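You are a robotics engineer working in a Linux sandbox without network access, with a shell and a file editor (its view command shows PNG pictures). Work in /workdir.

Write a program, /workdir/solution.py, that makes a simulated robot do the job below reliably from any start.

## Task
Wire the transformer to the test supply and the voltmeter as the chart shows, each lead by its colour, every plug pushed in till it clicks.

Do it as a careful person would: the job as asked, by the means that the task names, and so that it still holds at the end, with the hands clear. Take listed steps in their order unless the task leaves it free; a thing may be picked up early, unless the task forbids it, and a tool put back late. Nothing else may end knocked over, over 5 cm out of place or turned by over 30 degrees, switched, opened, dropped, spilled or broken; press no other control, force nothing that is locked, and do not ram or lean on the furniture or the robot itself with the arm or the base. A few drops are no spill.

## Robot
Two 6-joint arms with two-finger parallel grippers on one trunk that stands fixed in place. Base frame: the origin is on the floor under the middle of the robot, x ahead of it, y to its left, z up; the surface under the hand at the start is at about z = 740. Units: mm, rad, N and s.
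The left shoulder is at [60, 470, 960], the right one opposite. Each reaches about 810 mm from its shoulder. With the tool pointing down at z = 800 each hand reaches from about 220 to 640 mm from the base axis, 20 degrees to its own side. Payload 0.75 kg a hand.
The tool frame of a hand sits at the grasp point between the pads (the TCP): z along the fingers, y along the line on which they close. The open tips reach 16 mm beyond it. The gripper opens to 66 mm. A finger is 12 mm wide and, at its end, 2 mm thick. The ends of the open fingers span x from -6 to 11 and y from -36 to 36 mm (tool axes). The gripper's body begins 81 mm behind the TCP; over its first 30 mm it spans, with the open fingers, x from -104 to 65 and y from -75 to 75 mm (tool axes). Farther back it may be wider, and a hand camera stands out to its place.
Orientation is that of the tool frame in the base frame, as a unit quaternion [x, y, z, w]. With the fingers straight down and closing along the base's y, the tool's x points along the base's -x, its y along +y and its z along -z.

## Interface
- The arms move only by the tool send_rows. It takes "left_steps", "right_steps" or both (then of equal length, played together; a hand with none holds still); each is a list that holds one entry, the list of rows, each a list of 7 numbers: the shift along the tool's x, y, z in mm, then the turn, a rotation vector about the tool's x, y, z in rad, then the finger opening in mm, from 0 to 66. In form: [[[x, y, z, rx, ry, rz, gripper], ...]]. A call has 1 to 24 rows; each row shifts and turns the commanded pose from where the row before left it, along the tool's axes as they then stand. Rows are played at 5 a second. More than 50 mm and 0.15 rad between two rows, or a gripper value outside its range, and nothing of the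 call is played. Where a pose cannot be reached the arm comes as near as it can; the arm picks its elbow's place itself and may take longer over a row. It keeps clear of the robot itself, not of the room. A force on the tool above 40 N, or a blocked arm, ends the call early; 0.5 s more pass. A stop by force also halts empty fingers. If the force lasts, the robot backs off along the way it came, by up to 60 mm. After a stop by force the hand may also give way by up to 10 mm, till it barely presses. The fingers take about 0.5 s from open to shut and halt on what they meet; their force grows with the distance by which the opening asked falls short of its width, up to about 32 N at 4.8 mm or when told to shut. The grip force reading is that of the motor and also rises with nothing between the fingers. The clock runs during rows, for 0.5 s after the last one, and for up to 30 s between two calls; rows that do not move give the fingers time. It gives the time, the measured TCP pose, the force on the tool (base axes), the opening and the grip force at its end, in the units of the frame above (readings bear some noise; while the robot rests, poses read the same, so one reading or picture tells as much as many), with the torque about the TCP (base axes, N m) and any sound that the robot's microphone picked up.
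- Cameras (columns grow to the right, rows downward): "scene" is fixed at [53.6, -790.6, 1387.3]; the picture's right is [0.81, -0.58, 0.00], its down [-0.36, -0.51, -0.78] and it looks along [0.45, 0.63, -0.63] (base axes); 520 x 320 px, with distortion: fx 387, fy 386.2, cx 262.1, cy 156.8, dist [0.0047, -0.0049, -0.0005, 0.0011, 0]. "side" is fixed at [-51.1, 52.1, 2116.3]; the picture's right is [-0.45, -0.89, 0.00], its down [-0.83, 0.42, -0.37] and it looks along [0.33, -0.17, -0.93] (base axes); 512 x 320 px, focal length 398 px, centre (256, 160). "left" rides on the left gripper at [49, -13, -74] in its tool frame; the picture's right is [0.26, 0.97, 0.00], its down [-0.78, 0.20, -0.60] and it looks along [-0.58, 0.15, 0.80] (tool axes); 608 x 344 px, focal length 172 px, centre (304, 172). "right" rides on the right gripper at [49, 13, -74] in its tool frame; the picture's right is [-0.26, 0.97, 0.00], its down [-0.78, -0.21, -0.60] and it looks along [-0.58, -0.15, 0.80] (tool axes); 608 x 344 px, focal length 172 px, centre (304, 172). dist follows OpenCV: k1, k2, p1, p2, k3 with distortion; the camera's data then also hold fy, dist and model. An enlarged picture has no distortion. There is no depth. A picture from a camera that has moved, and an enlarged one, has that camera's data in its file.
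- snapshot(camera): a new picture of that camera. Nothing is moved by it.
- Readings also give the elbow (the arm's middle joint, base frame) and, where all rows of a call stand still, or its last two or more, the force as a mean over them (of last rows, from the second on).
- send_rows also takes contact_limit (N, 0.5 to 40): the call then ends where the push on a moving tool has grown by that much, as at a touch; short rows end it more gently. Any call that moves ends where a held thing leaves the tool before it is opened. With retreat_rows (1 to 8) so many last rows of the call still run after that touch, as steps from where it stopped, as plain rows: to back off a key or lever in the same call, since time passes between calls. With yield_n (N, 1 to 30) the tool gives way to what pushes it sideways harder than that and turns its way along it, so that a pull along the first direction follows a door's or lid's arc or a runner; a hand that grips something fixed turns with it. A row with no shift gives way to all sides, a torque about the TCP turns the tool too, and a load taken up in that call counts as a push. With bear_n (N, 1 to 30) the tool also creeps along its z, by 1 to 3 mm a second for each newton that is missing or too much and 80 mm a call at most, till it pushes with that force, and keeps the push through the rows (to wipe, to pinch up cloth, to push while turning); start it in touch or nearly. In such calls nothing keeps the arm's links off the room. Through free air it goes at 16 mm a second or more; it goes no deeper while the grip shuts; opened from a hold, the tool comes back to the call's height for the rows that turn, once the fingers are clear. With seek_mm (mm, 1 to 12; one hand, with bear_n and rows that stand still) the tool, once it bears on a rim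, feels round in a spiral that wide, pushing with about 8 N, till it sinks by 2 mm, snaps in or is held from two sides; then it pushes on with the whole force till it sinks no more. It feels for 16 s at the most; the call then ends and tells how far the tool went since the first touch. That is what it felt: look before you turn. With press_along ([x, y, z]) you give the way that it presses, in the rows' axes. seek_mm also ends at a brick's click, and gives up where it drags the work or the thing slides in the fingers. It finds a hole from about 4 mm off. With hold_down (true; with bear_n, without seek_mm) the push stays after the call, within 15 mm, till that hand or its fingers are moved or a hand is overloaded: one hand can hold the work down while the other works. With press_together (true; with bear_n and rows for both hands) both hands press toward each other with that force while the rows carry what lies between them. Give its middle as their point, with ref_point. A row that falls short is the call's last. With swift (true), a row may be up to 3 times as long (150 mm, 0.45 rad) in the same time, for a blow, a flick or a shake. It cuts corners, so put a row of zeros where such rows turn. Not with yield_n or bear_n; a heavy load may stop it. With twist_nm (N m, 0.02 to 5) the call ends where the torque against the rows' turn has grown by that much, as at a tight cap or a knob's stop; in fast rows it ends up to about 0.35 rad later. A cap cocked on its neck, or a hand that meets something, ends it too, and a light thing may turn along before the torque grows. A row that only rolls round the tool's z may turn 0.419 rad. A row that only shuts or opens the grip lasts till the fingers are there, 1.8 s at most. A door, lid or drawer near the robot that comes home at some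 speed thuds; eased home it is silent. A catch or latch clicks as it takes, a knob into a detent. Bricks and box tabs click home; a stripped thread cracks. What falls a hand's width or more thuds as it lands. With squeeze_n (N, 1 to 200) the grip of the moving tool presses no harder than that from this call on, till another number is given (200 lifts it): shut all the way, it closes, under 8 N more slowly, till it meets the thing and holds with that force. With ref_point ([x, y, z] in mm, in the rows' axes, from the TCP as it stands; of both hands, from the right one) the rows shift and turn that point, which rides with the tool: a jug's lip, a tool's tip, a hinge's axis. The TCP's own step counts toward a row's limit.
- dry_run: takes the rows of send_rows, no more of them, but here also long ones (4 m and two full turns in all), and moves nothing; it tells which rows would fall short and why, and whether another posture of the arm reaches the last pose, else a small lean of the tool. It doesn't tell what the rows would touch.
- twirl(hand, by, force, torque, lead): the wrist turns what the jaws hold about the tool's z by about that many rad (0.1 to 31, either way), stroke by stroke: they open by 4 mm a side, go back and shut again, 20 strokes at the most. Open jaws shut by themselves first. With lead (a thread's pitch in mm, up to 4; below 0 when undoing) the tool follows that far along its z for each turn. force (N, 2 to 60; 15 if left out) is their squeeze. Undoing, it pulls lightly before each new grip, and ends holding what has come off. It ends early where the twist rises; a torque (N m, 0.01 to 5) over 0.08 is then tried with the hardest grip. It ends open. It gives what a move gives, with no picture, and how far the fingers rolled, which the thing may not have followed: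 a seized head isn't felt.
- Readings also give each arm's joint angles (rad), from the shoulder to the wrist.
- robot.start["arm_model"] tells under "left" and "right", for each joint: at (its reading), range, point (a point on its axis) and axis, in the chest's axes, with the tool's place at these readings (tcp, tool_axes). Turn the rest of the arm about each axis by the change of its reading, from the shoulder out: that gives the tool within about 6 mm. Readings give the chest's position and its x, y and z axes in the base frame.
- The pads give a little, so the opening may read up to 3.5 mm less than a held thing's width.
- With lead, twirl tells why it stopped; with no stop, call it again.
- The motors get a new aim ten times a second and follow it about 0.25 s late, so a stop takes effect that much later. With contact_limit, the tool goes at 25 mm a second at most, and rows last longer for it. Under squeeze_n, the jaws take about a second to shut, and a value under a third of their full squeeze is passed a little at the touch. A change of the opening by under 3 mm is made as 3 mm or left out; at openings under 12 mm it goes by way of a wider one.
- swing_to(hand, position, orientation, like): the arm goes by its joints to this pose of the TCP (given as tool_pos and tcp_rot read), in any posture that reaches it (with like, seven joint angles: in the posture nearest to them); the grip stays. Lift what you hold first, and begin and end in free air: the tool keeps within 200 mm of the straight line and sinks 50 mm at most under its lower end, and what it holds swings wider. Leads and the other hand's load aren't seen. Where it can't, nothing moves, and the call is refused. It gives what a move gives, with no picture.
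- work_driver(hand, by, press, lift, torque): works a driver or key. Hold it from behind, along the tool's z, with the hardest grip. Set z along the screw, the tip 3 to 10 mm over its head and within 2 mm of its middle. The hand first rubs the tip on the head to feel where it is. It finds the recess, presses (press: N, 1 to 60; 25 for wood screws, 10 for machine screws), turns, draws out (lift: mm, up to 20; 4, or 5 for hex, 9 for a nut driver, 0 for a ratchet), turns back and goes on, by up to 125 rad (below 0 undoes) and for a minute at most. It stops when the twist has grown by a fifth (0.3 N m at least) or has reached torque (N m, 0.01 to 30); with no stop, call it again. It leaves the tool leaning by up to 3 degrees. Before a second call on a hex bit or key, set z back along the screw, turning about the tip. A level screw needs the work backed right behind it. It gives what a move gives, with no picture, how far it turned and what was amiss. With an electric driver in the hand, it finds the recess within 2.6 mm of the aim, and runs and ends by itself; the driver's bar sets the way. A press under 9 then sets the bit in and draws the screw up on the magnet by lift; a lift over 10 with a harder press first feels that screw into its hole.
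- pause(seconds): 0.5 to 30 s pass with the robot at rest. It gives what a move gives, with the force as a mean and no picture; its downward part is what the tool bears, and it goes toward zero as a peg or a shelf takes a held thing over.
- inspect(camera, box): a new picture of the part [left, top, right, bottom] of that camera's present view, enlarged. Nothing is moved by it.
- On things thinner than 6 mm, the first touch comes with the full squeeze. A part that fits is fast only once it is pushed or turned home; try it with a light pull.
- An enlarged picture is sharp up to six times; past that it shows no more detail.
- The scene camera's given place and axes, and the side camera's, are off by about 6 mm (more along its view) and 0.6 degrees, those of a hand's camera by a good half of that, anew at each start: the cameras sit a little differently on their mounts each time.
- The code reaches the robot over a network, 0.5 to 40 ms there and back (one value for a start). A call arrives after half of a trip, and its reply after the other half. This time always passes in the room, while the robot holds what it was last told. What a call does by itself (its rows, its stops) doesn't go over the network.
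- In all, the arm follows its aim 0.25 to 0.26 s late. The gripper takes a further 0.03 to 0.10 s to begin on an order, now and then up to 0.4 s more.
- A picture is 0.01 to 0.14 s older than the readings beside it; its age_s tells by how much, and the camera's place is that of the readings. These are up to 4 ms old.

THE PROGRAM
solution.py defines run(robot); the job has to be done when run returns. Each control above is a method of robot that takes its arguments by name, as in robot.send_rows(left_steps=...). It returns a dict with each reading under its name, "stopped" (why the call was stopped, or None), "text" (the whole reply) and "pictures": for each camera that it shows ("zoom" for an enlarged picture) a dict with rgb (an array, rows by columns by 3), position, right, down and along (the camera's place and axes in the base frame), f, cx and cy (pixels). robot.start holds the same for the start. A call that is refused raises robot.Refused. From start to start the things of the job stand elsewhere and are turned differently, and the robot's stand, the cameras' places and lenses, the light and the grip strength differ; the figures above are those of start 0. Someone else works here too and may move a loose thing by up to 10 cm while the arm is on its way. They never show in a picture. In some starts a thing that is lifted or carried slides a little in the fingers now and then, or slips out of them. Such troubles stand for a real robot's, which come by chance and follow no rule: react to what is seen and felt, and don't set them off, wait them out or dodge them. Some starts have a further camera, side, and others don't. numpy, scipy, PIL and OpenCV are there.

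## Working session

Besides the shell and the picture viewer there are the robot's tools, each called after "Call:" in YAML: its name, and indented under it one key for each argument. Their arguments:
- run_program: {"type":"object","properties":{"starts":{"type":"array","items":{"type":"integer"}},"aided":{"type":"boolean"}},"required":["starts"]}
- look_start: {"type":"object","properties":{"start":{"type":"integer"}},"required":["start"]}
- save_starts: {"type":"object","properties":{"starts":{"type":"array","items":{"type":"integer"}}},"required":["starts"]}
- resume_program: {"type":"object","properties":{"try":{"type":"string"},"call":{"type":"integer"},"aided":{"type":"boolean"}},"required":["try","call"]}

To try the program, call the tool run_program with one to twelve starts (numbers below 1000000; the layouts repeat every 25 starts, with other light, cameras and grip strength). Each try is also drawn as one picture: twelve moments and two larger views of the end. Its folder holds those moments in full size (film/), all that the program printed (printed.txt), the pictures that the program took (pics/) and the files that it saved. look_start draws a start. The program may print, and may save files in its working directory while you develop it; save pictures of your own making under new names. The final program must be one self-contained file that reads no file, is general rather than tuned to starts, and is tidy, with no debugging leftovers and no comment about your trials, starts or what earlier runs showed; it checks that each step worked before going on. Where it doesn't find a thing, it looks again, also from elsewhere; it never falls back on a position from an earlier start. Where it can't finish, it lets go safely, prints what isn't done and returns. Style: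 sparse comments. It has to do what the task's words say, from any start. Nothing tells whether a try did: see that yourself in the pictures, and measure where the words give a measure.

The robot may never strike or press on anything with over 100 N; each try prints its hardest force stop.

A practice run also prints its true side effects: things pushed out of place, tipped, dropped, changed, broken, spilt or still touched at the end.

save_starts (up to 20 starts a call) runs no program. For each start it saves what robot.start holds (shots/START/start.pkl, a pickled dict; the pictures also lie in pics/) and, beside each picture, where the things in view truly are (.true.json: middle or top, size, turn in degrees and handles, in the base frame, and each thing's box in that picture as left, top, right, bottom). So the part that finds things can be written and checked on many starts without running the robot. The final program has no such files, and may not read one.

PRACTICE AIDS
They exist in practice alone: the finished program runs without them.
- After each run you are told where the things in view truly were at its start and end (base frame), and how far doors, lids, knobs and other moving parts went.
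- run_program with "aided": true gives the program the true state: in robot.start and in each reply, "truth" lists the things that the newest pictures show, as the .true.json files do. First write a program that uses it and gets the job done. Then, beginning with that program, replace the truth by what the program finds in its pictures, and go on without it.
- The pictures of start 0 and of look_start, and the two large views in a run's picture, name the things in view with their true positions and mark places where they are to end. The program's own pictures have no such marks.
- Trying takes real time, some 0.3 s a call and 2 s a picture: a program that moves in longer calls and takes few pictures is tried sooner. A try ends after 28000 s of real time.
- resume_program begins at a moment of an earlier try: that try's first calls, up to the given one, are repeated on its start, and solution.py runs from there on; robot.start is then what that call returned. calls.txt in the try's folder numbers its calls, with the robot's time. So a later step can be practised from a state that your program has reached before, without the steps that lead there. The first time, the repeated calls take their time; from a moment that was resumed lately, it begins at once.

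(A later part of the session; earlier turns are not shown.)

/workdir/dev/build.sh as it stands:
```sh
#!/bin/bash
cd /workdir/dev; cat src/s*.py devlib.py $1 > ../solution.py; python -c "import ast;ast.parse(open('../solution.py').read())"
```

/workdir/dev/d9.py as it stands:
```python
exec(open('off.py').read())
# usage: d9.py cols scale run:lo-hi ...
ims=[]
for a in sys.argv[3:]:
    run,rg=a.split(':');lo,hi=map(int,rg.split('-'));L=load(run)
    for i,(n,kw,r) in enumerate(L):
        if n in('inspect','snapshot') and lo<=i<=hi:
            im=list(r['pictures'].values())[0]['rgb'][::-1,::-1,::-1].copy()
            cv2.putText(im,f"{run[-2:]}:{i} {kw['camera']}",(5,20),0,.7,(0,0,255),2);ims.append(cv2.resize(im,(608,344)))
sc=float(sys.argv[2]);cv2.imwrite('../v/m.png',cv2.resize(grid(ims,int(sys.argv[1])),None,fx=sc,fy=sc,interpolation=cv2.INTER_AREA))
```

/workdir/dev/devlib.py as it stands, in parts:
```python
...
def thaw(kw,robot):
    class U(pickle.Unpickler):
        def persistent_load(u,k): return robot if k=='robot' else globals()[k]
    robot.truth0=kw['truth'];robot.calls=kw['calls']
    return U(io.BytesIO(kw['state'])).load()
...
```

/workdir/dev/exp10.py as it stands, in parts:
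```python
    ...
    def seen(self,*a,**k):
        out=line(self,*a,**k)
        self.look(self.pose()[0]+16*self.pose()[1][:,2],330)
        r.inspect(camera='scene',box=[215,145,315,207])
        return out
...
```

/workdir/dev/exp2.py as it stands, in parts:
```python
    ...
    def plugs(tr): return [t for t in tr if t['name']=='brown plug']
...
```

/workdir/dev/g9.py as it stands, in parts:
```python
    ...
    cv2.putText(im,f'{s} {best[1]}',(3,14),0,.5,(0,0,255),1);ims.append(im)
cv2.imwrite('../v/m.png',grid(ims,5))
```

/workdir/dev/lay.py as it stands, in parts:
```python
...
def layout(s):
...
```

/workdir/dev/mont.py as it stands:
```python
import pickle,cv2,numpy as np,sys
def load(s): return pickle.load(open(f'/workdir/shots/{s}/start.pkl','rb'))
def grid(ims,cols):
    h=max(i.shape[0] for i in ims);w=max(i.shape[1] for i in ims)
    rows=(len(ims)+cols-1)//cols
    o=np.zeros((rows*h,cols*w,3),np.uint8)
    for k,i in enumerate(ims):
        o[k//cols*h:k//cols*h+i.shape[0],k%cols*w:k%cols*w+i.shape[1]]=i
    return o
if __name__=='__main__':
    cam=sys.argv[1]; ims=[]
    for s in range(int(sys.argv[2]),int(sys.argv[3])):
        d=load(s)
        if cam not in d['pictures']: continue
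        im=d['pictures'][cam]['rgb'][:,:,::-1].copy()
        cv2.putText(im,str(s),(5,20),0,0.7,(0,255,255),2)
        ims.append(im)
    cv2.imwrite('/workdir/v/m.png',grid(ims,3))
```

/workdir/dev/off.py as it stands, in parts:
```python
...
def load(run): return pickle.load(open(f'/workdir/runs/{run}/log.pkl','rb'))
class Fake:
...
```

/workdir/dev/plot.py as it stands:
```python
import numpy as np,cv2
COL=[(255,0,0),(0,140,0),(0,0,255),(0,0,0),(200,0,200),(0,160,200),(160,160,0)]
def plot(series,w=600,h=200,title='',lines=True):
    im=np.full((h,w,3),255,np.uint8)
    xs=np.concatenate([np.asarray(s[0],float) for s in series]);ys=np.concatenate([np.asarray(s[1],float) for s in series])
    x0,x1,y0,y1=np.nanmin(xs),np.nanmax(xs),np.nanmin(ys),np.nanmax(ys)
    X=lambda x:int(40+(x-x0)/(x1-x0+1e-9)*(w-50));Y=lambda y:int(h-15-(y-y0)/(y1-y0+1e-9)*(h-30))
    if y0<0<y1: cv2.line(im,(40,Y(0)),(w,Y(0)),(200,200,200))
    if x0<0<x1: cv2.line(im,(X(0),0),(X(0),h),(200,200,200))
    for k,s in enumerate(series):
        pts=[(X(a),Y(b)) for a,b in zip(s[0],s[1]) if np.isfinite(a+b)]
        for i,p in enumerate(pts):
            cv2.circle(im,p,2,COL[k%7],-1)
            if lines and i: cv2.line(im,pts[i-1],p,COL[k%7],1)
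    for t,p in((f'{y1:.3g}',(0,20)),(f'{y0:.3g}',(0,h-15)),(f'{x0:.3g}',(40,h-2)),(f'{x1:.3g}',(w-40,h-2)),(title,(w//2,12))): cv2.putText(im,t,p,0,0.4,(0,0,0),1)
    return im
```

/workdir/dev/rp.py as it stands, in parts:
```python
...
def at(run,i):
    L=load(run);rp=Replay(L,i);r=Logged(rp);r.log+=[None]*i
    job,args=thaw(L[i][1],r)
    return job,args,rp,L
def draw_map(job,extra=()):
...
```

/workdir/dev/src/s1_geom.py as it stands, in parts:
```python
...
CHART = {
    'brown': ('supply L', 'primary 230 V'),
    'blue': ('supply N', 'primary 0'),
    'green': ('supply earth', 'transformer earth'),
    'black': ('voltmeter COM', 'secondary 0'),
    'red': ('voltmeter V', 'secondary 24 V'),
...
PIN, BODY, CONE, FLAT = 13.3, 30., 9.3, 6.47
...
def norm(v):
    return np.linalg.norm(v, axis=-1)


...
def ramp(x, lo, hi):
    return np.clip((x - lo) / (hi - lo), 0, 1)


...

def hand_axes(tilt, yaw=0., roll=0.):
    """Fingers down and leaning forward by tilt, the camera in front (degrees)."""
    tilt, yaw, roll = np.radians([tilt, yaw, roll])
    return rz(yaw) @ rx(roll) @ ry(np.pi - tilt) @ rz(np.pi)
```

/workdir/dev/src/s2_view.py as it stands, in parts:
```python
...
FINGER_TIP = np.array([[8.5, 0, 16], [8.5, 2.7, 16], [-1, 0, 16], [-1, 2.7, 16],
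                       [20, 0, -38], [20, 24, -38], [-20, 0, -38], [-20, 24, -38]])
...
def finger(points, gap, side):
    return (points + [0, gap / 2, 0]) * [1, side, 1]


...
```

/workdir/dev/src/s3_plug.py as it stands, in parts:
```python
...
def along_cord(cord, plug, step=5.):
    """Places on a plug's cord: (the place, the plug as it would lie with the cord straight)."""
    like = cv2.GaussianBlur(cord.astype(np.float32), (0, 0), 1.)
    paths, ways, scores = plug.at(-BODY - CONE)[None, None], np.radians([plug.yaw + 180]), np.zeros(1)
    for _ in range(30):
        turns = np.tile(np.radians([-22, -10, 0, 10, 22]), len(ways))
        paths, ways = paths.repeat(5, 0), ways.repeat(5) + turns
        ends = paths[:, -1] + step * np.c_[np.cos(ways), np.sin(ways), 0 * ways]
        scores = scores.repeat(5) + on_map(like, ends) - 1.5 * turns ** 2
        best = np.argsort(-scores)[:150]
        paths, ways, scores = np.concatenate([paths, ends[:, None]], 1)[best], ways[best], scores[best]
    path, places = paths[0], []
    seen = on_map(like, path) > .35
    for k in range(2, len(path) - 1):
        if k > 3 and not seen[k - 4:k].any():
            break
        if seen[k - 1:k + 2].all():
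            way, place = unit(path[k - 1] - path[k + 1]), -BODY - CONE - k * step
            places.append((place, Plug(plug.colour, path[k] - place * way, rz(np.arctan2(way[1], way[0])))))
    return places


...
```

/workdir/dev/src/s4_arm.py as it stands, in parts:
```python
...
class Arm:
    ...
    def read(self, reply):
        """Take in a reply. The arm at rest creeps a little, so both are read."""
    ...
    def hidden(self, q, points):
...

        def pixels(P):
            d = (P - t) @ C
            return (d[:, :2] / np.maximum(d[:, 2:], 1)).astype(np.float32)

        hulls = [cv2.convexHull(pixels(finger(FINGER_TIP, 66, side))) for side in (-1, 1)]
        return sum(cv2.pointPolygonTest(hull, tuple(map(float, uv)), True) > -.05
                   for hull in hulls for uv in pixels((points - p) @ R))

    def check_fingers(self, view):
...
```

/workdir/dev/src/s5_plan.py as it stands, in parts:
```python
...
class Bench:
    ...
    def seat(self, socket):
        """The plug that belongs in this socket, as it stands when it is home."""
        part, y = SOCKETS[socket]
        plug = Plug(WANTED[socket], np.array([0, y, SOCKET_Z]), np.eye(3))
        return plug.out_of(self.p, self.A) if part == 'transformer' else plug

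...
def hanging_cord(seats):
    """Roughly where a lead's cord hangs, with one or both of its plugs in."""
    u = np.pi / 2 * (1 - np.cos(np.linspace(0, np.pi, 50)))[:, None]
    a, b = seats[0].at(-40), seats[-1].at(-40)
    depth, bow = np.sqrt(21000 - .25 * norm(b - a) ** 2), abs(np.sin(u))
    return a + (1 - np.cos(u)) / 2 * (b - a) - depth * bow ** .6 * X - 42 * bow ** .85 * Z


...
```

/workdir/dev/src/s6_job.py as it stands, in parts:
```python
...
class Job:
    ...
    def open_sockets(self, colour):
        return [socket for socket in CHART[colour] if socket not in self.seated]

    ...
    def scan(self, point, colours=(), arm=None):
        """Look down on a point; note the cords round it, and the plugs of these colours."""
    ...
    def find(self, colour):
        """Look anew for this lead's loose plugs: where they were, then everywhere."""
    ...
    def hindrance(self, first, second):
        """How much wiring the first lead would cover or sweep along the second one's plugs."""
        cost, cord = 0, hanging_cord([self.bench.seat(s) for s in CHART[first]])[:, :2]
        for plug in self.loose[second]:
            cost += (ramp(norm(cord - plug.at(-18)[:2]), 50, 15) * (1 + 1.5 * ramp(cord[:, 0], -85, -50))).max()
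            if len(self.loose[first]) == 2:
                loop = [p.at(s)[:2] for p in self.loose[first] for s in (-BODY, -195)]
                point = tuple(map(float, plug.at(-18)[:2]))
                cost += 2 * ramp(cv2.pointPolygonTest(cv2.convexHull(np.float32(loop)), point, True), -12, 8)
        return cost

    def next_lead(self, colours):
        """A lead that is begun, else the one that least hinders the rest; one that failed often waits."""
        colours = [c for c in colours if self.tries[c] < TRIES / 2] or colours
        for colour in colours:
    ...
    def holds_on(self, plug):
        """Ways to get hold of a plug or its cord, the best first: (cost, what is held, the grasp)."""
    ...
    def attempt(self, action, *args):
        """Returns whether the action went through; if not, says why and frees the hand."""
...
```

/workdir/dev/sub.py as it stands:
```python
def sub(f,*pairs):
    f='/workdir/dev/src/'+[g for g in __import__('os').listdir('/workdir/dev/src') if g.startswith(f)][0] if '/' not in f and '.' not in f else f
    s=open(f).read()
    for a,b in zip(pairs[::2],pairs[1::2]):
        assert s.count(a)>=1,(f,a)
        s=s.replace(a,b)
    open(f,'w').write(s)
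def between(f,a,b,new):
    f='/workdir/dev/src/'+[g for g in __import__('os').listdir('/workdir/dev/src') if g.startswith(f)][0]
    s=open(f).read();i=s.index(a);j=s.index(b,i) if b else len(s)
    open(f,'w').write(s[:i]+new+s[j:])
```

View /workdir/v/m.png

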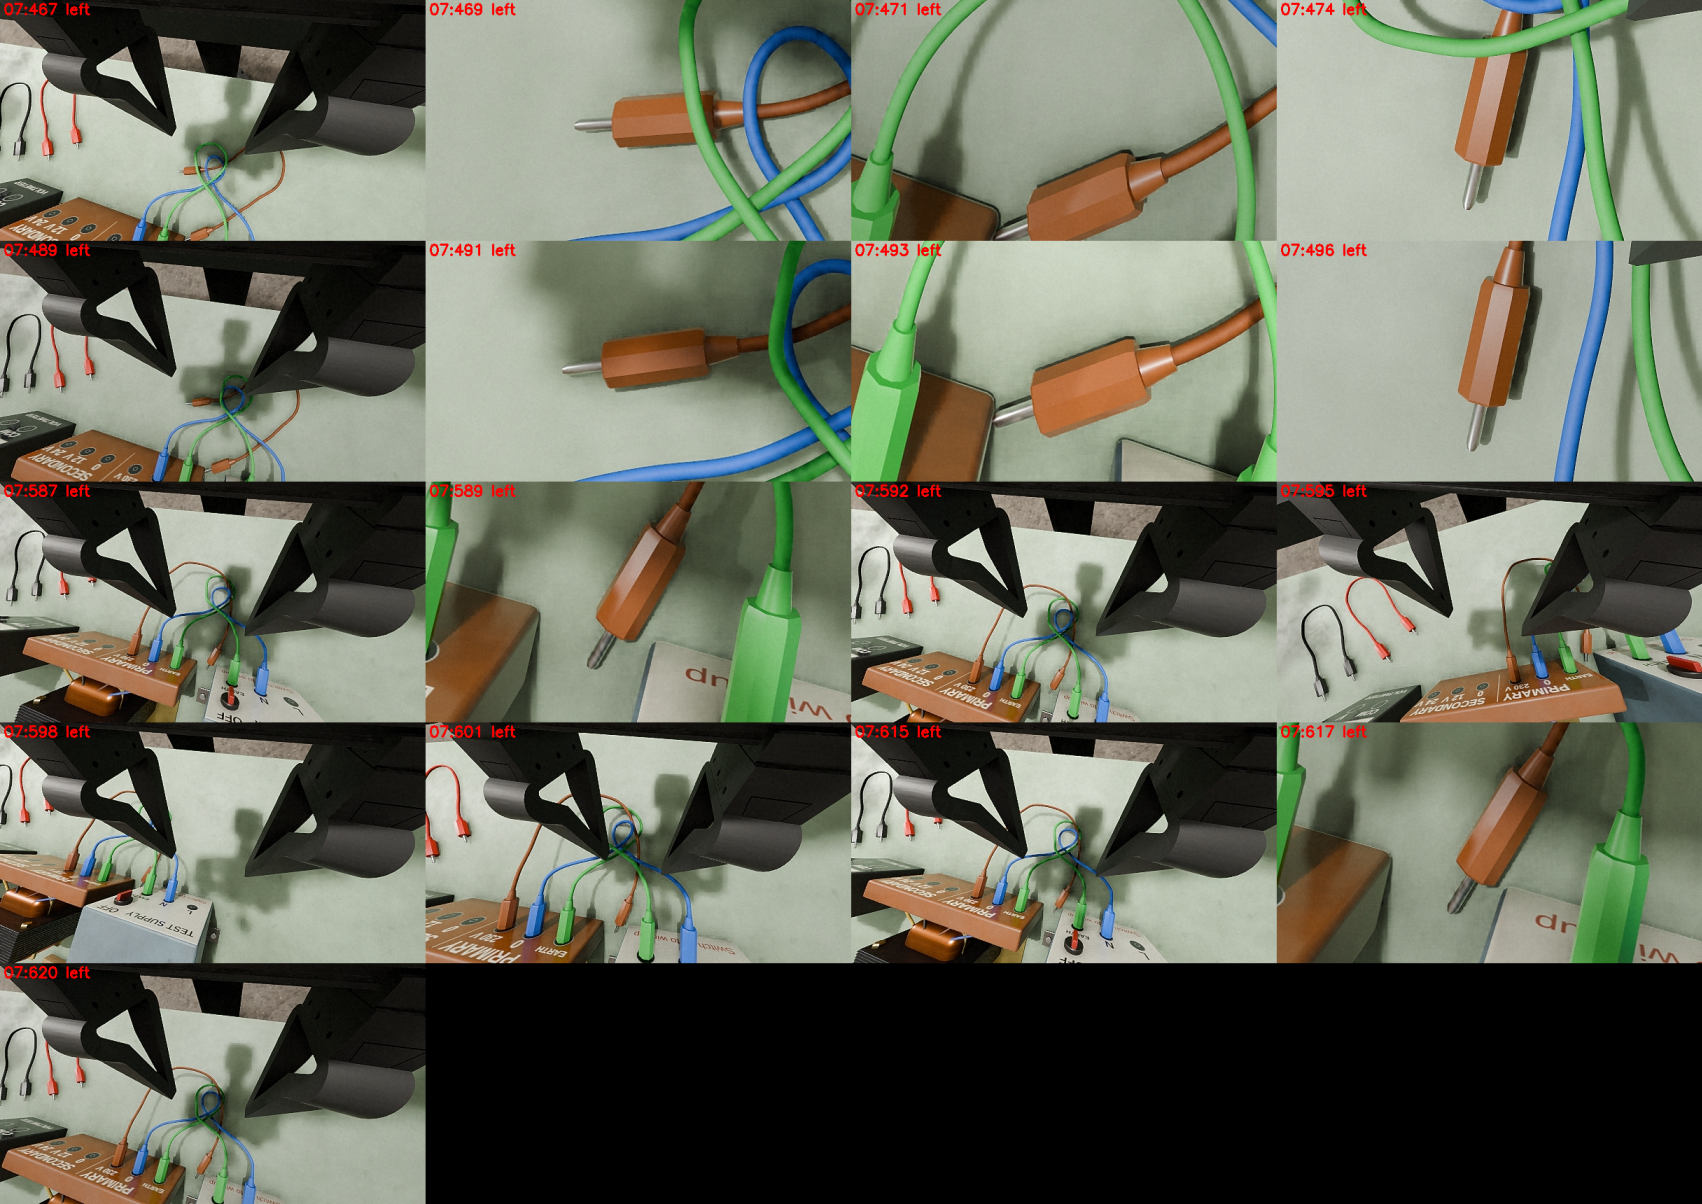

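```bash
cd /workdir/dev; cat > h2.py <<'E'
import os,re
for run in sorted(os.listdir('../runs')):
    if run<'027': continue
    txt=open(f'../runs/{run}/printed.txt').read();out=[]
    for l in txt.split('\n'):
        m=re.match(r'(brown|blue|green) \[(.*?)\] (\S+) c(\S+) -> (.*?) (None|\()',l)
        if m: out.append({'brown':'N','blue':'B','green':'G'}[m[1]]+('*' if float(m[4])>.6 else ''));last=1
        elif re.match('(red|black) ',l): last=0
        elif l.startswith(' relocate') and last: out[-1]+='r'
        elif l.startswith('setback') and last and out: out[-1]+='!'
    print(run[9:].rjust(5),str(int(run[9:])%25).rjust(2),' '.join(out),'' if 'done: all' in txt else ' <<<')
E
python h2.py | sort -k2,2n; for r in 4007 8015 3006; do echo $r; grep -E "^(brown|blue|green) |see (brown)" ../runs/031_start$r/printed.txt | head -14 | tr -s ' ' | tr -d "'" | cut -c1-80; done
```

```text
   25  0 N! G G N N B Br Br Br B 
   50  0 N N G* G B B  <<<
   51  1 N N G G B B  <<<
   27  2 N N G G! G B B 
 1002  2 N N G G B B 
   53  3 N N G G B B 
 2004  4 N N* B B G G  <<<
   30  5 N N G* G B B 
   56  6 B B G G N* N*! N*! N 
 3006  6 B B G G N* N*! N*! N*r N*r  <<<
   32  7 G Gr G N N* B B 
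 4007  7 B B G Gr G N*! N Nr! N! N! N! N! N! N! N!  <<<
   33  8 N N! N G G* B B 
 5008  8 N N G G* B B 
   34  9 N N G G B Br B 
   35 10 G G B B N N 
 6010 10 N N G G B* B 
   36 11 B! N N G* G B Br Br B*r Br Br! Br Br Br B*r! B*r  <<<
   61 11 B B N* N*! N G* G 
   37 12 N N B B G G 
   38 13 B B N N G G 
   39 14 N N G G B B 
 7014 14 N N G G B B 
   40 15 B B N N* G! Gr G G 
 8015 15 B B N N*! N*! N* G G 
   41 16 N N G G B Br B*r B 
   66 16 N N G G B B 
   42 17 B B N N* G! G G 
   43 18 N! N N B B G Gr G 
 9018 18 N! N N B B* G G 
   44 19 B* B N N Gr G* G 
10019 19 B B N N G G 
   45 20 B B G G! N N* 
   46 21 N N G* G B B 
   47 22 N N G G B B 
11022 22 N N* G G B* B  <<<
   48 23 B B N N G G 
12024 24 G G N N! N* B B 
4007
 see brown [-135.3 136.9 7.4] -38 0.95 0.80 c1.0 25
 see brown [-92.3 192.5 7.7] -41 0.93 0.60 c1.0 27
blue [-165. 248. 7.] -11 c0.3 -> supply N (left, 20, 0) t 51.5 84
blue [-139. 324. 6.] 50 c0.0 -> primary 0 (left, 30, 0) t 107.3 176
green [-66. 8. 7.] 13 c0.4 -> transformer earth (left, 35, -24) t 164.3 263
green [-51. -55. 6.] -28 c0.0 -> supply earth None t 227.0 355
green [-100. 8. 8.] -33 c0.1 -> supply earth (left, 30, 0) t 261.2 390
 see brown [-108.3 103.3 6.8] -71 0.67 0.80 c1.0 470
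 see brown [-11.4 140.5 6.2] -52 0.71 0.75 c0.7 472
brown [-108. 103. 7.] -71 c1.0 -> primary 230 V (left, 30, 0) t 317.9 473
 see brown [-109.6 103.4 7.9] -72 0.61 0.77 c0.7 475
 see brown [-102.3 86.1 7.2] -69 0.99 0.84 c0.0 492
 see brown [-11.6 141.3 7.3] -55 0.87 0.98 c0.5 494
brown [-102. 86. 7.] -69 c0.0 -> primary 230 V (left, 30, 0) t 339.9 495
8015
 see brown [-53.4 105.8 6.1] 0 0.91 1.00 c1.0 25
 see brown [-56.5 177.8 5.9] 0 0.87 0.93 c1.0 27
blue [-68. 261. 9.] -3 c0.0 -> supply N (left, 30, 8) t 50.3 78
blue [-64. 331. 8.] 16 c0.1 -> primary 0 (left, 30, 0) t 109.9 174
 see brown [-53.3 106. 5. ] 3 0.97 0.84 c0.0 287
 see brown [-57.1 178.1 6.4] 3 0.76 0.93 c0.2 289
brown [-53. 106. 5.] 3 c0.0 -> primary 230 V (left, 30, 0) t 179.8 290
 see brown [-52.7 106.5 4.9] 3 0.97 0.82 c0.0 292
 see brown [-66.2 166.7 6.7] 28 0.43 0.33 c0.0 377
 see brown [-59.5 170.3 7.2] -151 0.47 0.69 c1.0 382
brown [-60. 170. 7.] -151 c1.0 -> supply L None t 236.3 383
 see brown [-59.4 170.4 6.7] -151 0.52 0.57 c1.0 397
brown [-59. 170. 7.] -151 c1.0 -> supply L None t 249.2 398
 see brown [-59.7 170.4 8.2] -150 0.52 0.47 c1.0 412
3006
 see brown [-105.4 155.2 8.3] -19 0.98 0.66 c1.0 25
 see brown [-130.3 89.1 8.1] -21 0.87 0.86 c1.0 27
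blue [-51. 229. 8.] 9 c0.0 -> supply N (left, 30, 0) t 51.9 82
blue [-61. 301. 7.] 12 c0.0 -> primary 0 (left, 30, 0) t 106.1 172
green [-68. 12. 8.] -5 c0.0 -> transformer earth (left, 30, 0) t 159.1 255
green [-73. -53. 9.] -35 c0.0 -> supply earth (left, 30, 0) t 208.7 329
 see brown [-129.7 90.4 6.7] -20 0.98 0.78 c1.0 398
 see brown [-105.8 158.3 6.9] -20 0.64 0.54 c1.0 400
 see brown [-156.7 175.2 6.4] -39 0.43 0.13 c0.0 402
 see brown [-200.1 114.2 6.3] 168 0.30 0.16 c0.0 407
 see brown [-159. 173.6 5.9] -32 0.35 0.18 c0.0 415
 see brown [-104.5 158.3 7.2] -20 0.83 0.46 c1.0 420
brown [-130. 90. 7.] -20 c1.0 -> primary 230 V (left, 20, 0) t 267.6 421
 see brown [-130.2 89.1 5.6] -20 0.96 0.94 c0.1 423
```

```bash
cd /workdir/dev; cat > h3.py <<'E'
exec(open('rp.py').read())
L=load('031_start4007');idx=[i for i,(n,kw,r) in enumerate(L) if n=='check' and kw['name']=='step' and i>600][0]
job,args,rp,L=at('031_start4007',idx)
job.find('brown');plug=job.loose['brown'][0]
for dx, dy in ((-70, 0), (0, -130), (0, 130)): job.scan(plug.at(-15) + [dx, dy, 0])
pl=along_cord(job.cords['brown'],plug);print([(p,t.at(p)[:2].round().tolist()) for p,t in pl])
for h in job.holds_on(plug)[:8]: print('%.1f'%h[0],h[2].place,h[2].arm.side,h[2].tilt,h[2].skew,h[2].forward)
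im=draw_map(job,[t.at(p) for p,t in pl]);cv2.imwrite('../v/m.png',im)
E
python h3.py
```

```text
  see brown [-15.5 148.9   6.5] -20 0.72 0.90 c0.0  618
[]
```

View /workdir/v/m.png

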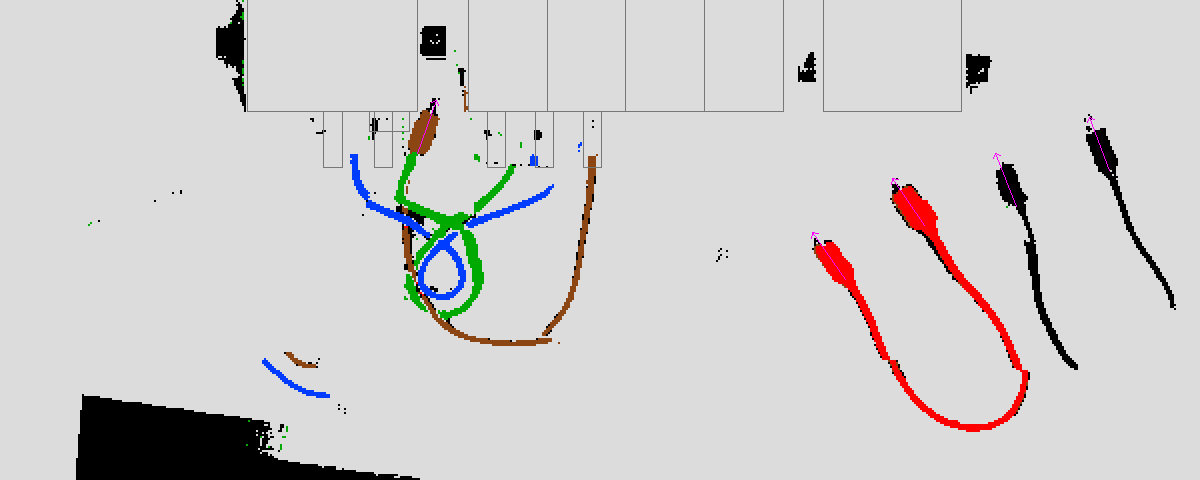

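```bash
cd /workdir/dev; cat > g3.py <<'E'
from sub import *
sub('s3',"    for _ in range(30):\n        turns","    for _ in range(36):\n        turns",
"best = np.argsort(-scores)[:150]","""cells = np.c_[ends[:, :2] / 2, ways / .15].round()
        order = np.argsort(-scores)
        best = order[np.sort(np.unique(cells[order], axis=0, return_index=True)[1])[:400]]""",
"if k > 3 and not seen[k - 4:k].any():","if k > 11 and not seen[k - 12:k].any():")
sub('s6','''        cost, cord = 0, hanging_cord([self.bench.seat(s) for s in CHART[first]])[:, :2]
        for plug in self.loose[second]:
            cost += (ramp(norm(cord - plug.at(-18)[:2]), 50, 15) * (1 + 1.5 * ramp(cord[:, 0], -85, -50))).max()
            if len(self.loose[first]) == 2:
                loop = [p.at(s)[:2] for p in self.loose[first] for s in (-BODY, -195)]
                point = tuple(map(float, plug.at(-18)[:2]))
                cost += 2 * ramp(cv2.pointPolygonTest(cv2.convexHull(np.float32(loop)), point, True), -12, 8)
        return cost
''','''        cost, cord = 0, hanging_cord([self.bench.seat(s) for s in CHART[first]])[:, :2]
        slack = ramp(norm(cord[0] - cord[-1]), 230, 160)
        for plug in self.loose[second]:
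            point = plug.at(-18)[:2]
            beside = (ramp(norm(cord - point), 50, 15) * (1 + 1.5 * ramp(cord[:, 0], -85, -50))).max()
            # A slack cord may curl into a loop anywhere between its plugs.
            cost += max((.6 + .4 * slack) * beside, 2 * slack * ramp(depth_in(cord, point), -25, 0))
            if len(self.loose[first]) == 2:
                lying = [p.at(s)[:2] for p in self.loose[first] for s in (-BODY, -195)]
                cost += 2 * ramp(depth_in(lying, point), -12, 8)
        return cost
''')
sub('s1','''def hand_axes(''','''def depth_in(outline, point):
    """How far a point of the plane lies within the hull of these points."""
    return cv2.pointPolygonTest(cv2.convexHull(np.float32(outline)), tuple(map(float, point)), True)


def hand_axes(''')
sub('s4','''        def pixels(P):
            d = (P - t) @ C
            return (d[:, :2] / np.maximum(d[:, 2:], 1)).astype(np.float32)

        hulls = [cv2.convexHull(pixels(finger(FINGER_TIP, 66, side))) for side in (-1, 1)]
        return sum(cv2.pointPolygonTest(hull, tuple(map(float, uv)), True) > -.05
                   for hull in hulls for uv in pixels((points - p) @ R))
''','''        def pixels(P):
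            d = (P - t) @ C
            return d[:, :2] / np.maximum(d[:, 2:], 1)

        fingers = [pixels(finger(FINGER_TIP, 66, side)) for side in (-1, 1)]
        return sum(depth_in(outline, uv) > -.05 for outline in fingers for uv in pixels((points - p) @ R))
''')
E
python g3.py; python h3.py; cat > h4.py <<'E'
exec(open('lay.py').read().split("if __name__")[0])
L=load('031_start4007');job=Job(Fake(L));N={'brown':'N','blue':'B','green':'G','red':'R','black':'K'}
C=dict(brown=(20,70,140),blue=(255,60,0),green=(0,170,0),black=(0,0,0),red=(0,0,255));ims=[]
for s in range(25):
    job.loose,o=layout(s);cs=list(CHART);order=[]
    while cs: c=job.next_lead(cs);order.append(N[c]);cs.remove(c)
    t=' '.join('%s%s %.1f'%(N[a],N[b],job.hindrance(a,b)) for a,b in itertools.permutations(CHART,2) if job.hindrance(a,b)>.15)
    print(s,''.join(order),t)
E
python h4.py
```

```text
  see brown [-15.5 148.9   6.5] -20 0.72 0.90 c0.0  618
[(-94.3, [-95.0, 163.0]), (-99.3, [-100.0, 162.0]), (-104.3, [-105.0, 161.0]), (-109.3, [-109.0, 160.0]), (-114.3, [-114.0, 159.0]), (-119.3, [-119.0, 157.0]), (-149.3, [-146.0, 145.0]), (-154.3, [-150.0, 142.0]), (-159.3, [-155.0, 140.0]), (-164.3, [-158.0, 136.0]), (-169.3, [-162.0, 133.0]), (-174.3, [-164.0, 128.0]), (-179.3, [-167.0, 124.0]), (-184.3, [-168.0, 119.0]), (-189.3, [-170.0, 115.0]), (-194.3, [-172.0, 110.0]), (-199.3, [-173.0, 105.0]), (-204.3, [-173.0, 100.0]), (-209.3, [-174.0, 95.0]), (-214.3, [-174.0, 90.0])]
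4.9 -209.3 right 30 0 True
5.4 -199.3 right 30 0 True
5.5 -209.3 left 0 0 True
6.0 -199.3 left 0 0 True
6.2 -199.3 left 15 -45 True
6.3 -189.3 right 30 -25 True
6.4 -189.3 left 0 0 True
6.5 -209.3 left 15 -45 True
0 RNGBK NB 0.3 NG 0.9 BN 4.0 BG 1.7 GN 2.7 KG 1.5 KR 3.1 RK 0.8
1 NGBRK NB 1.1 NG 0.6 BN 4.0 BG 2.0 GN 4.0 KG 0.7 KR 4.0 RK 1.0
2 NGBRK NB 0.7 NG 0.6 BN 4.2 BG 0.6 GN 4.1 KG 2.0 KR 4.0 RK 2.0
3 NGBRK NB 0.3 NG 1.1 BN 4.0 BG 0.7 GN 3.0 KG 2.0 KR 4.0 RK 2.5
4 NBRGK NB 0.6 NG 1.5 BN 4.9 BG 0.5 GN 4.0 GB 1.4 GR 2.0 KG 2.8 KR 2.6 RG 0.7
5 NGBRK NG 0.6 BN 4.0 BG 1.3 GN 4.4 KG 0.9 KR 4.0
6 NGBRK NB 1.2 NG 1.2 BN 4.0 GN 3.3 KG 2.8 KR 4.4 RG 0.6 RK 2.8
7 NBGRK NB 1.8 NG 1.1 BN 4.0 GN 2.9 KG 3.0 KR 2.6 RG 1.2
8 NGBRK NG 1.5 BN 1.6 BG 2.3 GN 3.3 KG 1.0 KR 4.0 RK 1.1
9 NGBRK NB 0.4 NG 0.5 BN 4.0 BG 0.3 GN 3.1 KG 2.0 KR 4.0
10 NGBRK NB 0.9 NG 1.2 BN 2.0 BG 1.0 GN 3.1 KG 2.0 KR 2.5 RK 2.3
11 NGBRK NB 1.2 NG 0.9 BN 4.0 BG 0.5 GN 3.7 GB 0.2 KG 2.1 KR 4.0
12 NBGRK BN 4.0 GN 3.0 KG 2.0 KR 4.2
13 NGBRK NB 1.5 NG 0.6 BN 4.0 BG 0.5 GN 3.6 KG 2.0 KR 3.0
14 NGBRK NB 0.9 NG 0.3 BN 1.3 BG 4.0 GN 3.2 KR 4.0 RK 0.9
15 NGBRK NB 1.3 NG 0.7 BN 4.0 BG 0.6 GN 5.0 KG 2.5 KR 4.0 RK 1.9
16 NGBRK NG 0.4 BN 4.0 BG 0.4 GN 3.4 KG 2.0 KR 3.6 RK 0.3
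17 NBGRK NB 0.5 NG 0.4 BN 4.0 GN 4.5 KG 2.4 KR 4.1 RG 0.5
18 NBGRK NG 0.8 BN 4.0 GN 3.8 KG 3.0 KR 3.1 RG 1.3
19 NBRGK NB 1.4 NG 0.6 BN 4.0 GN 3.2 GR 1.8 KG 2.6 KR 2.0 RG 0.7
20 NBGKR NB 0.7 NG 1.4 BN 4.0 BG 0.2 GN 3.5 GB 0.5 KG 2.8 KR 2.5 RG 0.3 RK 3.7
21 NGBRK NG 1.4 BN 2.0 BG 2.2 GN 2.8 KN 0.5 KG 2.5 KR 4.0 RK 0.3
22 NGBRK NG 0.6 BN 4.0 BG 0.8 GN 3.5 KG 0.9 KR 4.0
23 NBGRK NB 0.6 NG 0.4 BN 4.0 GN 4.2 GB 0.2 KG 2.2 KR 2.8 RG 0.3
24 NGBRK NG 1.2 BN 4.0 BG 1.6 GN 3.0 KG 2.4 KR 4.0 RK 0.6
```

```bash
cd /workdir/dev; cat exp11.py; python - <<'E'
exec(open('rp.py').read())
L=load('031_start4007');print([(i,kw['calls']) for i,(n,kw,r) in enumerate(L) if n=='check' and kw['name']=='step' and 570<i<640])
E
```

```text
def main(r):
    L=pickle.load(open('/workdir/runs/024_start24/log.pkl','rb'))
    job,args=thaw(L[369][1],r)
    for k in range(4):
        if job.open_sockets('green'): job.attempt(job.step,'green')
[(584, 388), (613, 410), (628, 419)]
```

```bash
cd /workdir/dev; cat > exp12.py <<'E'
def main(r):
    L=pickle.load(open('/workdir/runs/031_start4007/log.pkl','rb'))
    job,args=thaw(L[613][1],r);del L
    for k in range(8):
        if job.open_sockets('brown'): job.attempt(job.step,'brown')
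E
./build.sh exp12.py
```

```text
(no output)
```

Call:
resume_program:
  try: "031_start4007"
  call: 410
  aided: true

```text
start 4007: the program ran to its end; ended at 536 s after 101 calls; force stops 0; side effects: none; picture: runs/032_start4007/film.png
truly, at the start (base frame, mm): brown lead middle [312.0, 158.0, 743.0]; brown plug middle [429.0, 142.0, 746.0], turned -128.0 degrees; brown plug middle [385.0, 85.0, 746.0], turned -128.0 degrees; blue lead middle [259.0, 250.0, 743.0]; blue plug middle [371.0, 265.0, 746.0], turned -101.0 degrees; blue plug middle [356.0, 194.0, 746.0], turned -101.0 degrees; green lead middle [358.0, -103.0, 743.0]; green plug middle [453.0, -44.0, 746.0], turned -77.0 degrees; green plug middle [469.0, -114.0, 746.0], turned -77.0 degrees; black lead middle [381.0, -416.0, 743.0]; black plug middle [467.0, -344.0, 746.0], turned -69.0 degrees; black plug middle [493.0, -411.0, 746.0], turned -69.0 degrees; red lead middle [341.0, -299.0, 743.0]; red plug middle [409.0, -210.0, 746.0], turned -56.0 degrees; red plug middle [449.0, -270.0, 746.0], turned -56.0 degrees; rewound transformer middle [587.0, -50.0, 792.0], turned -90.0 degrees
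truly, at the end (base frame, mm): brown lead middle [418.0, 87.0, 774.0]; brown plug middle [506.0, 203.0, 788.0], turned -90.0 degrees; brown plug middle [506.0, -30.0, 788.0], turned -91.0 degrees; blue lead middle [429.0, 80.0, 764.0]; blue plug middle [507.0, 6.0, 788.0], turned -91.0 degrees; blue plug middle [507.0, 165.0, 788.0], turned -89.0 degrees; green lead middle [369.0, 87.0, 755.0]; green plug middle [421.0, 72.0, 755.0], turned 2.0 degrees; green plug middle [506.0, 127.0, 788.0], turned -90.0 degrees; black lead middle [381.0, -416.0, 743.0]; black plug middle [467.0, -344.0, 746.0], turned -69.0 degrees; black plug middle [493.0, -411.0, 746.0], turned -69.0 degrees; red lead middle [341.0, -299.0, 743.0]; red plug middle [409.0, -210.0, 746.0], turned -56.0 degrees; red plug middle [449.0, -270.0, 746.0], turned -56.0 degrees; rewound transformer middle [587.0, -50.0, 792.0], turned -90.0 degrees
```

```bash
cd /workdir/dev; grep -v "^$" ../runs/032_start4007/printed.txt | grep -v "near\|sight" | tr -s ' ' | cut -c1-130; python - <<'E'
exec(open('off.py').read())
L=load('032_start4007');last=None
for i,(n,kw,r) in enumerate(L):
    if r and r.get('heard'): print(i,'heard',r['heard'])
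    if r and r.get('truth'):
        g=sorted(tuple(np.round(np.array(t['centre'])/4)*4) for t in r['truth'] if t['name']=='green plug')
        g=[tuple(map(int,x)) for x in g if x[0]<500]
        if g!=last and g: print(i,g)
        last=g or last
E
python d9.py 4 0.7 032_start4007:15-85
```

```text
 see brown [-15.6 148.7 6.8] -20 0.71 0.88 c0.0 E[-1.8 -0.7 -0.2] y0 p3/0 6
brown [-16. 149. 7.] -20 c0.0 -> supply L None t 423.7 7
 relocate 10.6 left -10 0 False -114.3 [-114.45 159.89 5.26] 15 -> [-130. 60. 6.47] 16
 down 0 [ 0.2 -0.4 0.3] [-9.7 10.3 5.3]
 see brown [-222.5 61.5 6.1] -108 0.37 0.24 c0.0 E[-28.4 -83.8 -2.9] y-175 p-1/12 43
 see brown [-134.2 -37.8 6.4] -171 0.26 0.27 c0.7 E[-121. -61.3 -41.6] y-170 p2/0 45
 see brown [-47. 10. 6.] 179 0.45 0.13 c0.0 E[-33.8 -13.5 -42. ] y-180 p0/0 47
 see brown [-84.4 -3.8 6.6] -150 0.42 0.12 c0.0 E[-71.2 -27.2 -41.4] y-149 p1/0 52
 see brown [-59.1 13.9 6.4] -174 0.39 0.04 c0.0 E[-45.9 -9.5 -41.6] y-173 p0/0 54
 see brown [-193.6 144.4 7.9] 67 0.85 0.89 c0.0 E[ 0.3 -1.3 -1.1] y-0 p-10/12 59
brown [-194. 144. 8.] 67 c0.0 -> supply L ('left', 20, 0) t 477.4 60
 see brown [-194.8 144.6 8.7] 67 0.98 0.96 c0.5 E[-0.9 -1.1 -0.2] y0 p-9/12 62
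 down 0 [-0.2 1.5 -1.3] [-1.3 2. 5.5]
 held [36. -1.1 21.4] ax 20.3 -2.5 0.67 0.65 E[-0.9 -1.3 -1.1] y3 p-0/12 73
 held [34.9 -0.8 23.7] ax 28.1 -1.4 0.64 0.97 E[-2.2 -1.2 -1.3] y1 p-8/12 77
 held [35. -0.9 25. ] ax 33.0 -1.3 0.46 0.93 E[-1.3 0.5 -0. ] y1 p-6/5 82
 held [34.7 -0.7 24.8] ax 33.0 -0.4 0.60 0.93 E[-1.2 -0.4 0.1] y-0 p-6/5 84
 held [34.8 -0.7 25. ] ax 32.6 -0.4 0.44 0.95 E[-1.3 0.5 -0.8] y0 p-0/0 89
 push True [-31. 4.8 -1.9] 153 0:-3.5,0.4,-0.0,9 1:-2.3,1.9,-1.0,13 1:-0.6,-0.6,-0.2,9 1:1.4,1.5,-0.3,14 1:3.3,1.3,-0.6,13 1:4.6,1
30 heard pop
30 [(440, 32, 780)]
31 [(408, 56, 752)]
34 [(412, 52, 752)]
36 [(392, 72, 756)]
38 [(420, 68, 756)]
74 [(420, 72, 756)]
151 heard snap
```

View /workdir/v/m.png

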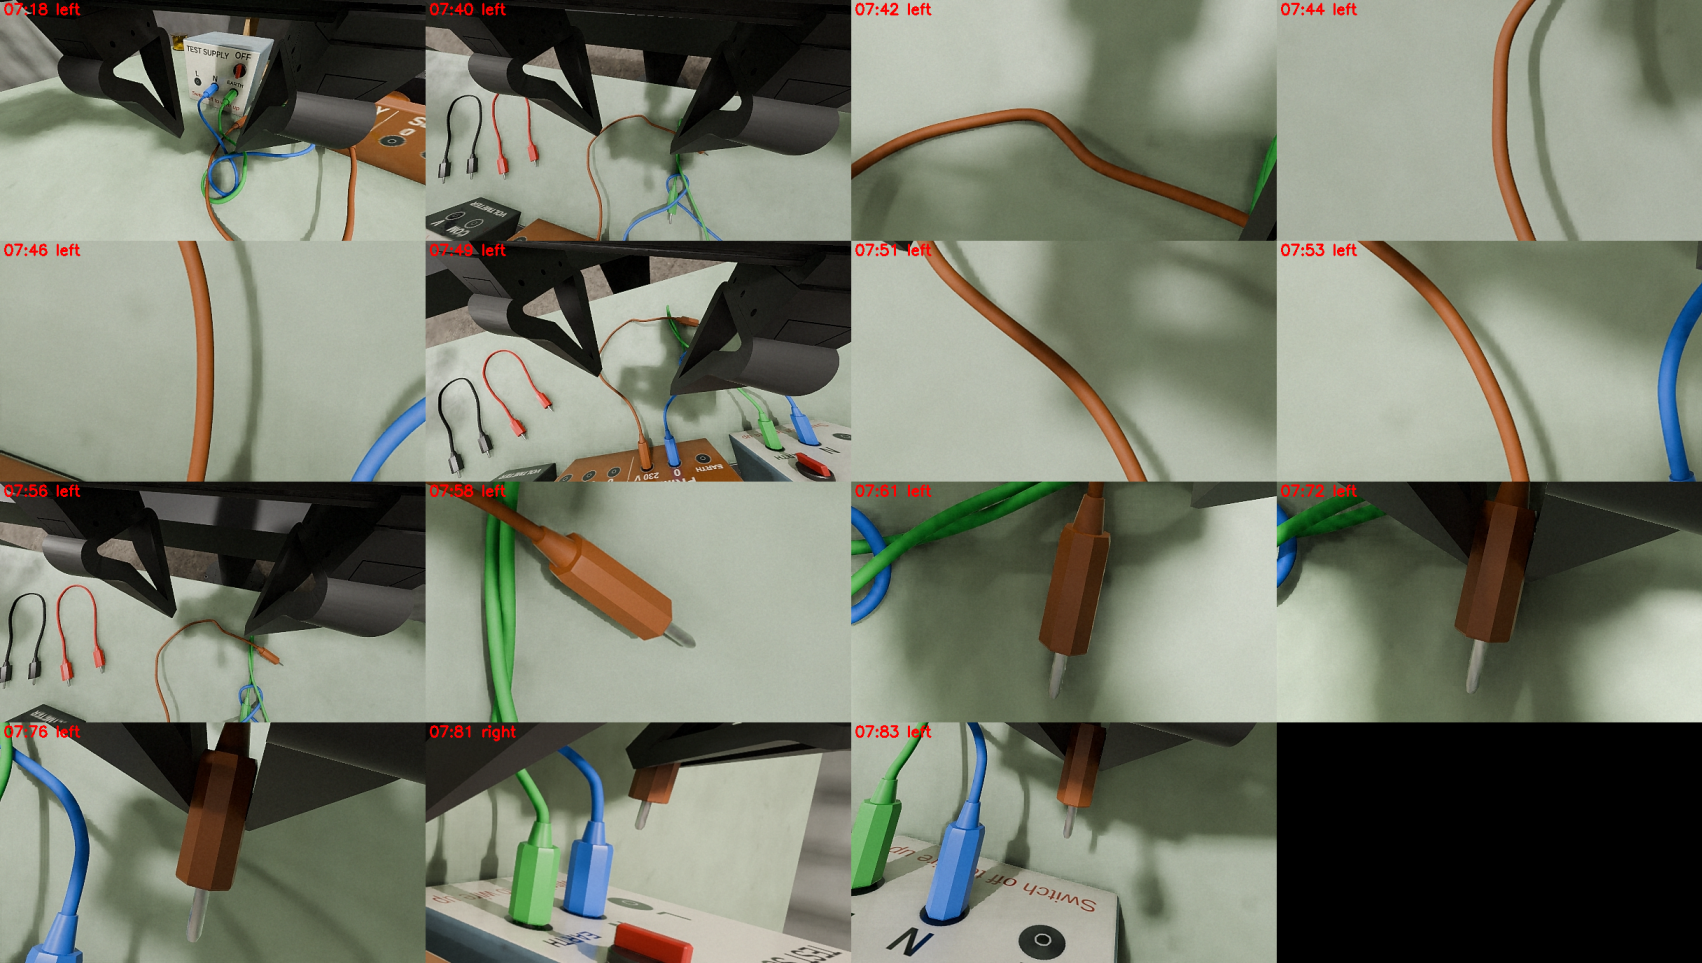

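```bash
cd /workdir/dev; ls; ls src; wc -l src/*; cat build.sh final.sh
```

```text
G.pkl
a1.py
a10.py
a11.py
a2.py
a3.py
a4.py
a5.py
a6.py
a7.py
a8.py
a9.py
b1.py
b2.py
b3.py
b4.py
base.py
build.sh
c1.py
c10.py
c11.py
c12.py
c13.py
c14.py
c15.py
c2.py
c3.py
c4.py
c5.py
c6.py
c7.py
c8.py
c9.py
ck.pkl
d1.py
d2.py
d3.py
d4.py
d5.py
d6.py
d7.py
d8.py
d9.py
devlib.py
e1.py
e2.py
e3.py
exp1.py
exp10.py
exp11.py
exp12.py
exp2.py
exp3.py
exp4.py
exp5.py
exp6.py
exp7.py
exp8.py
exp9.py
f1.py
final.sh
fits.pkl
g.py
g1.py
g2.py
g3.py
g4.py
g5.py
g6.py
g7.py
g8.py
g9.py
h1.py
h2.py
h3.py
h4.py
lay.py
mont.py
off.py
old
p.sh
plot.py
replay13.py
rp.py
s.sh
src
sub.py
t.sh
vis0.py
s1_geom.py
s2_view.py
s3_plug.py
s4_arm.py
s5_plan.py
s6_job.py
   90 src/s1_geom.py
  245 src/s2_view.py
  313 src/s3_plug.py
  300 src/s4_arm.py
  175 src/s5_plan.py
  843 src/s6_job.py
 1966 total
#!/bin/bash
cd /workdir/dev; cat src/s*.py devlib.py $1 > ../solution.py; python -c "import ast;ast.parse(open('../solution.py').read())"
#!/bin/bash
cd /workdir/dev; cat src/s*.py | python -c "
import sys,re
out=[]
for l in sys.stdin:
    l=l.rstrip('\n')
    if l.endswith('# DEV'): continue
    out.append(l)
s='\n'.join(out)+'\n'
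compile(s,'solution.py','exec');open('../solution.py','w').write(s)"
wc -l ../solution.py
```

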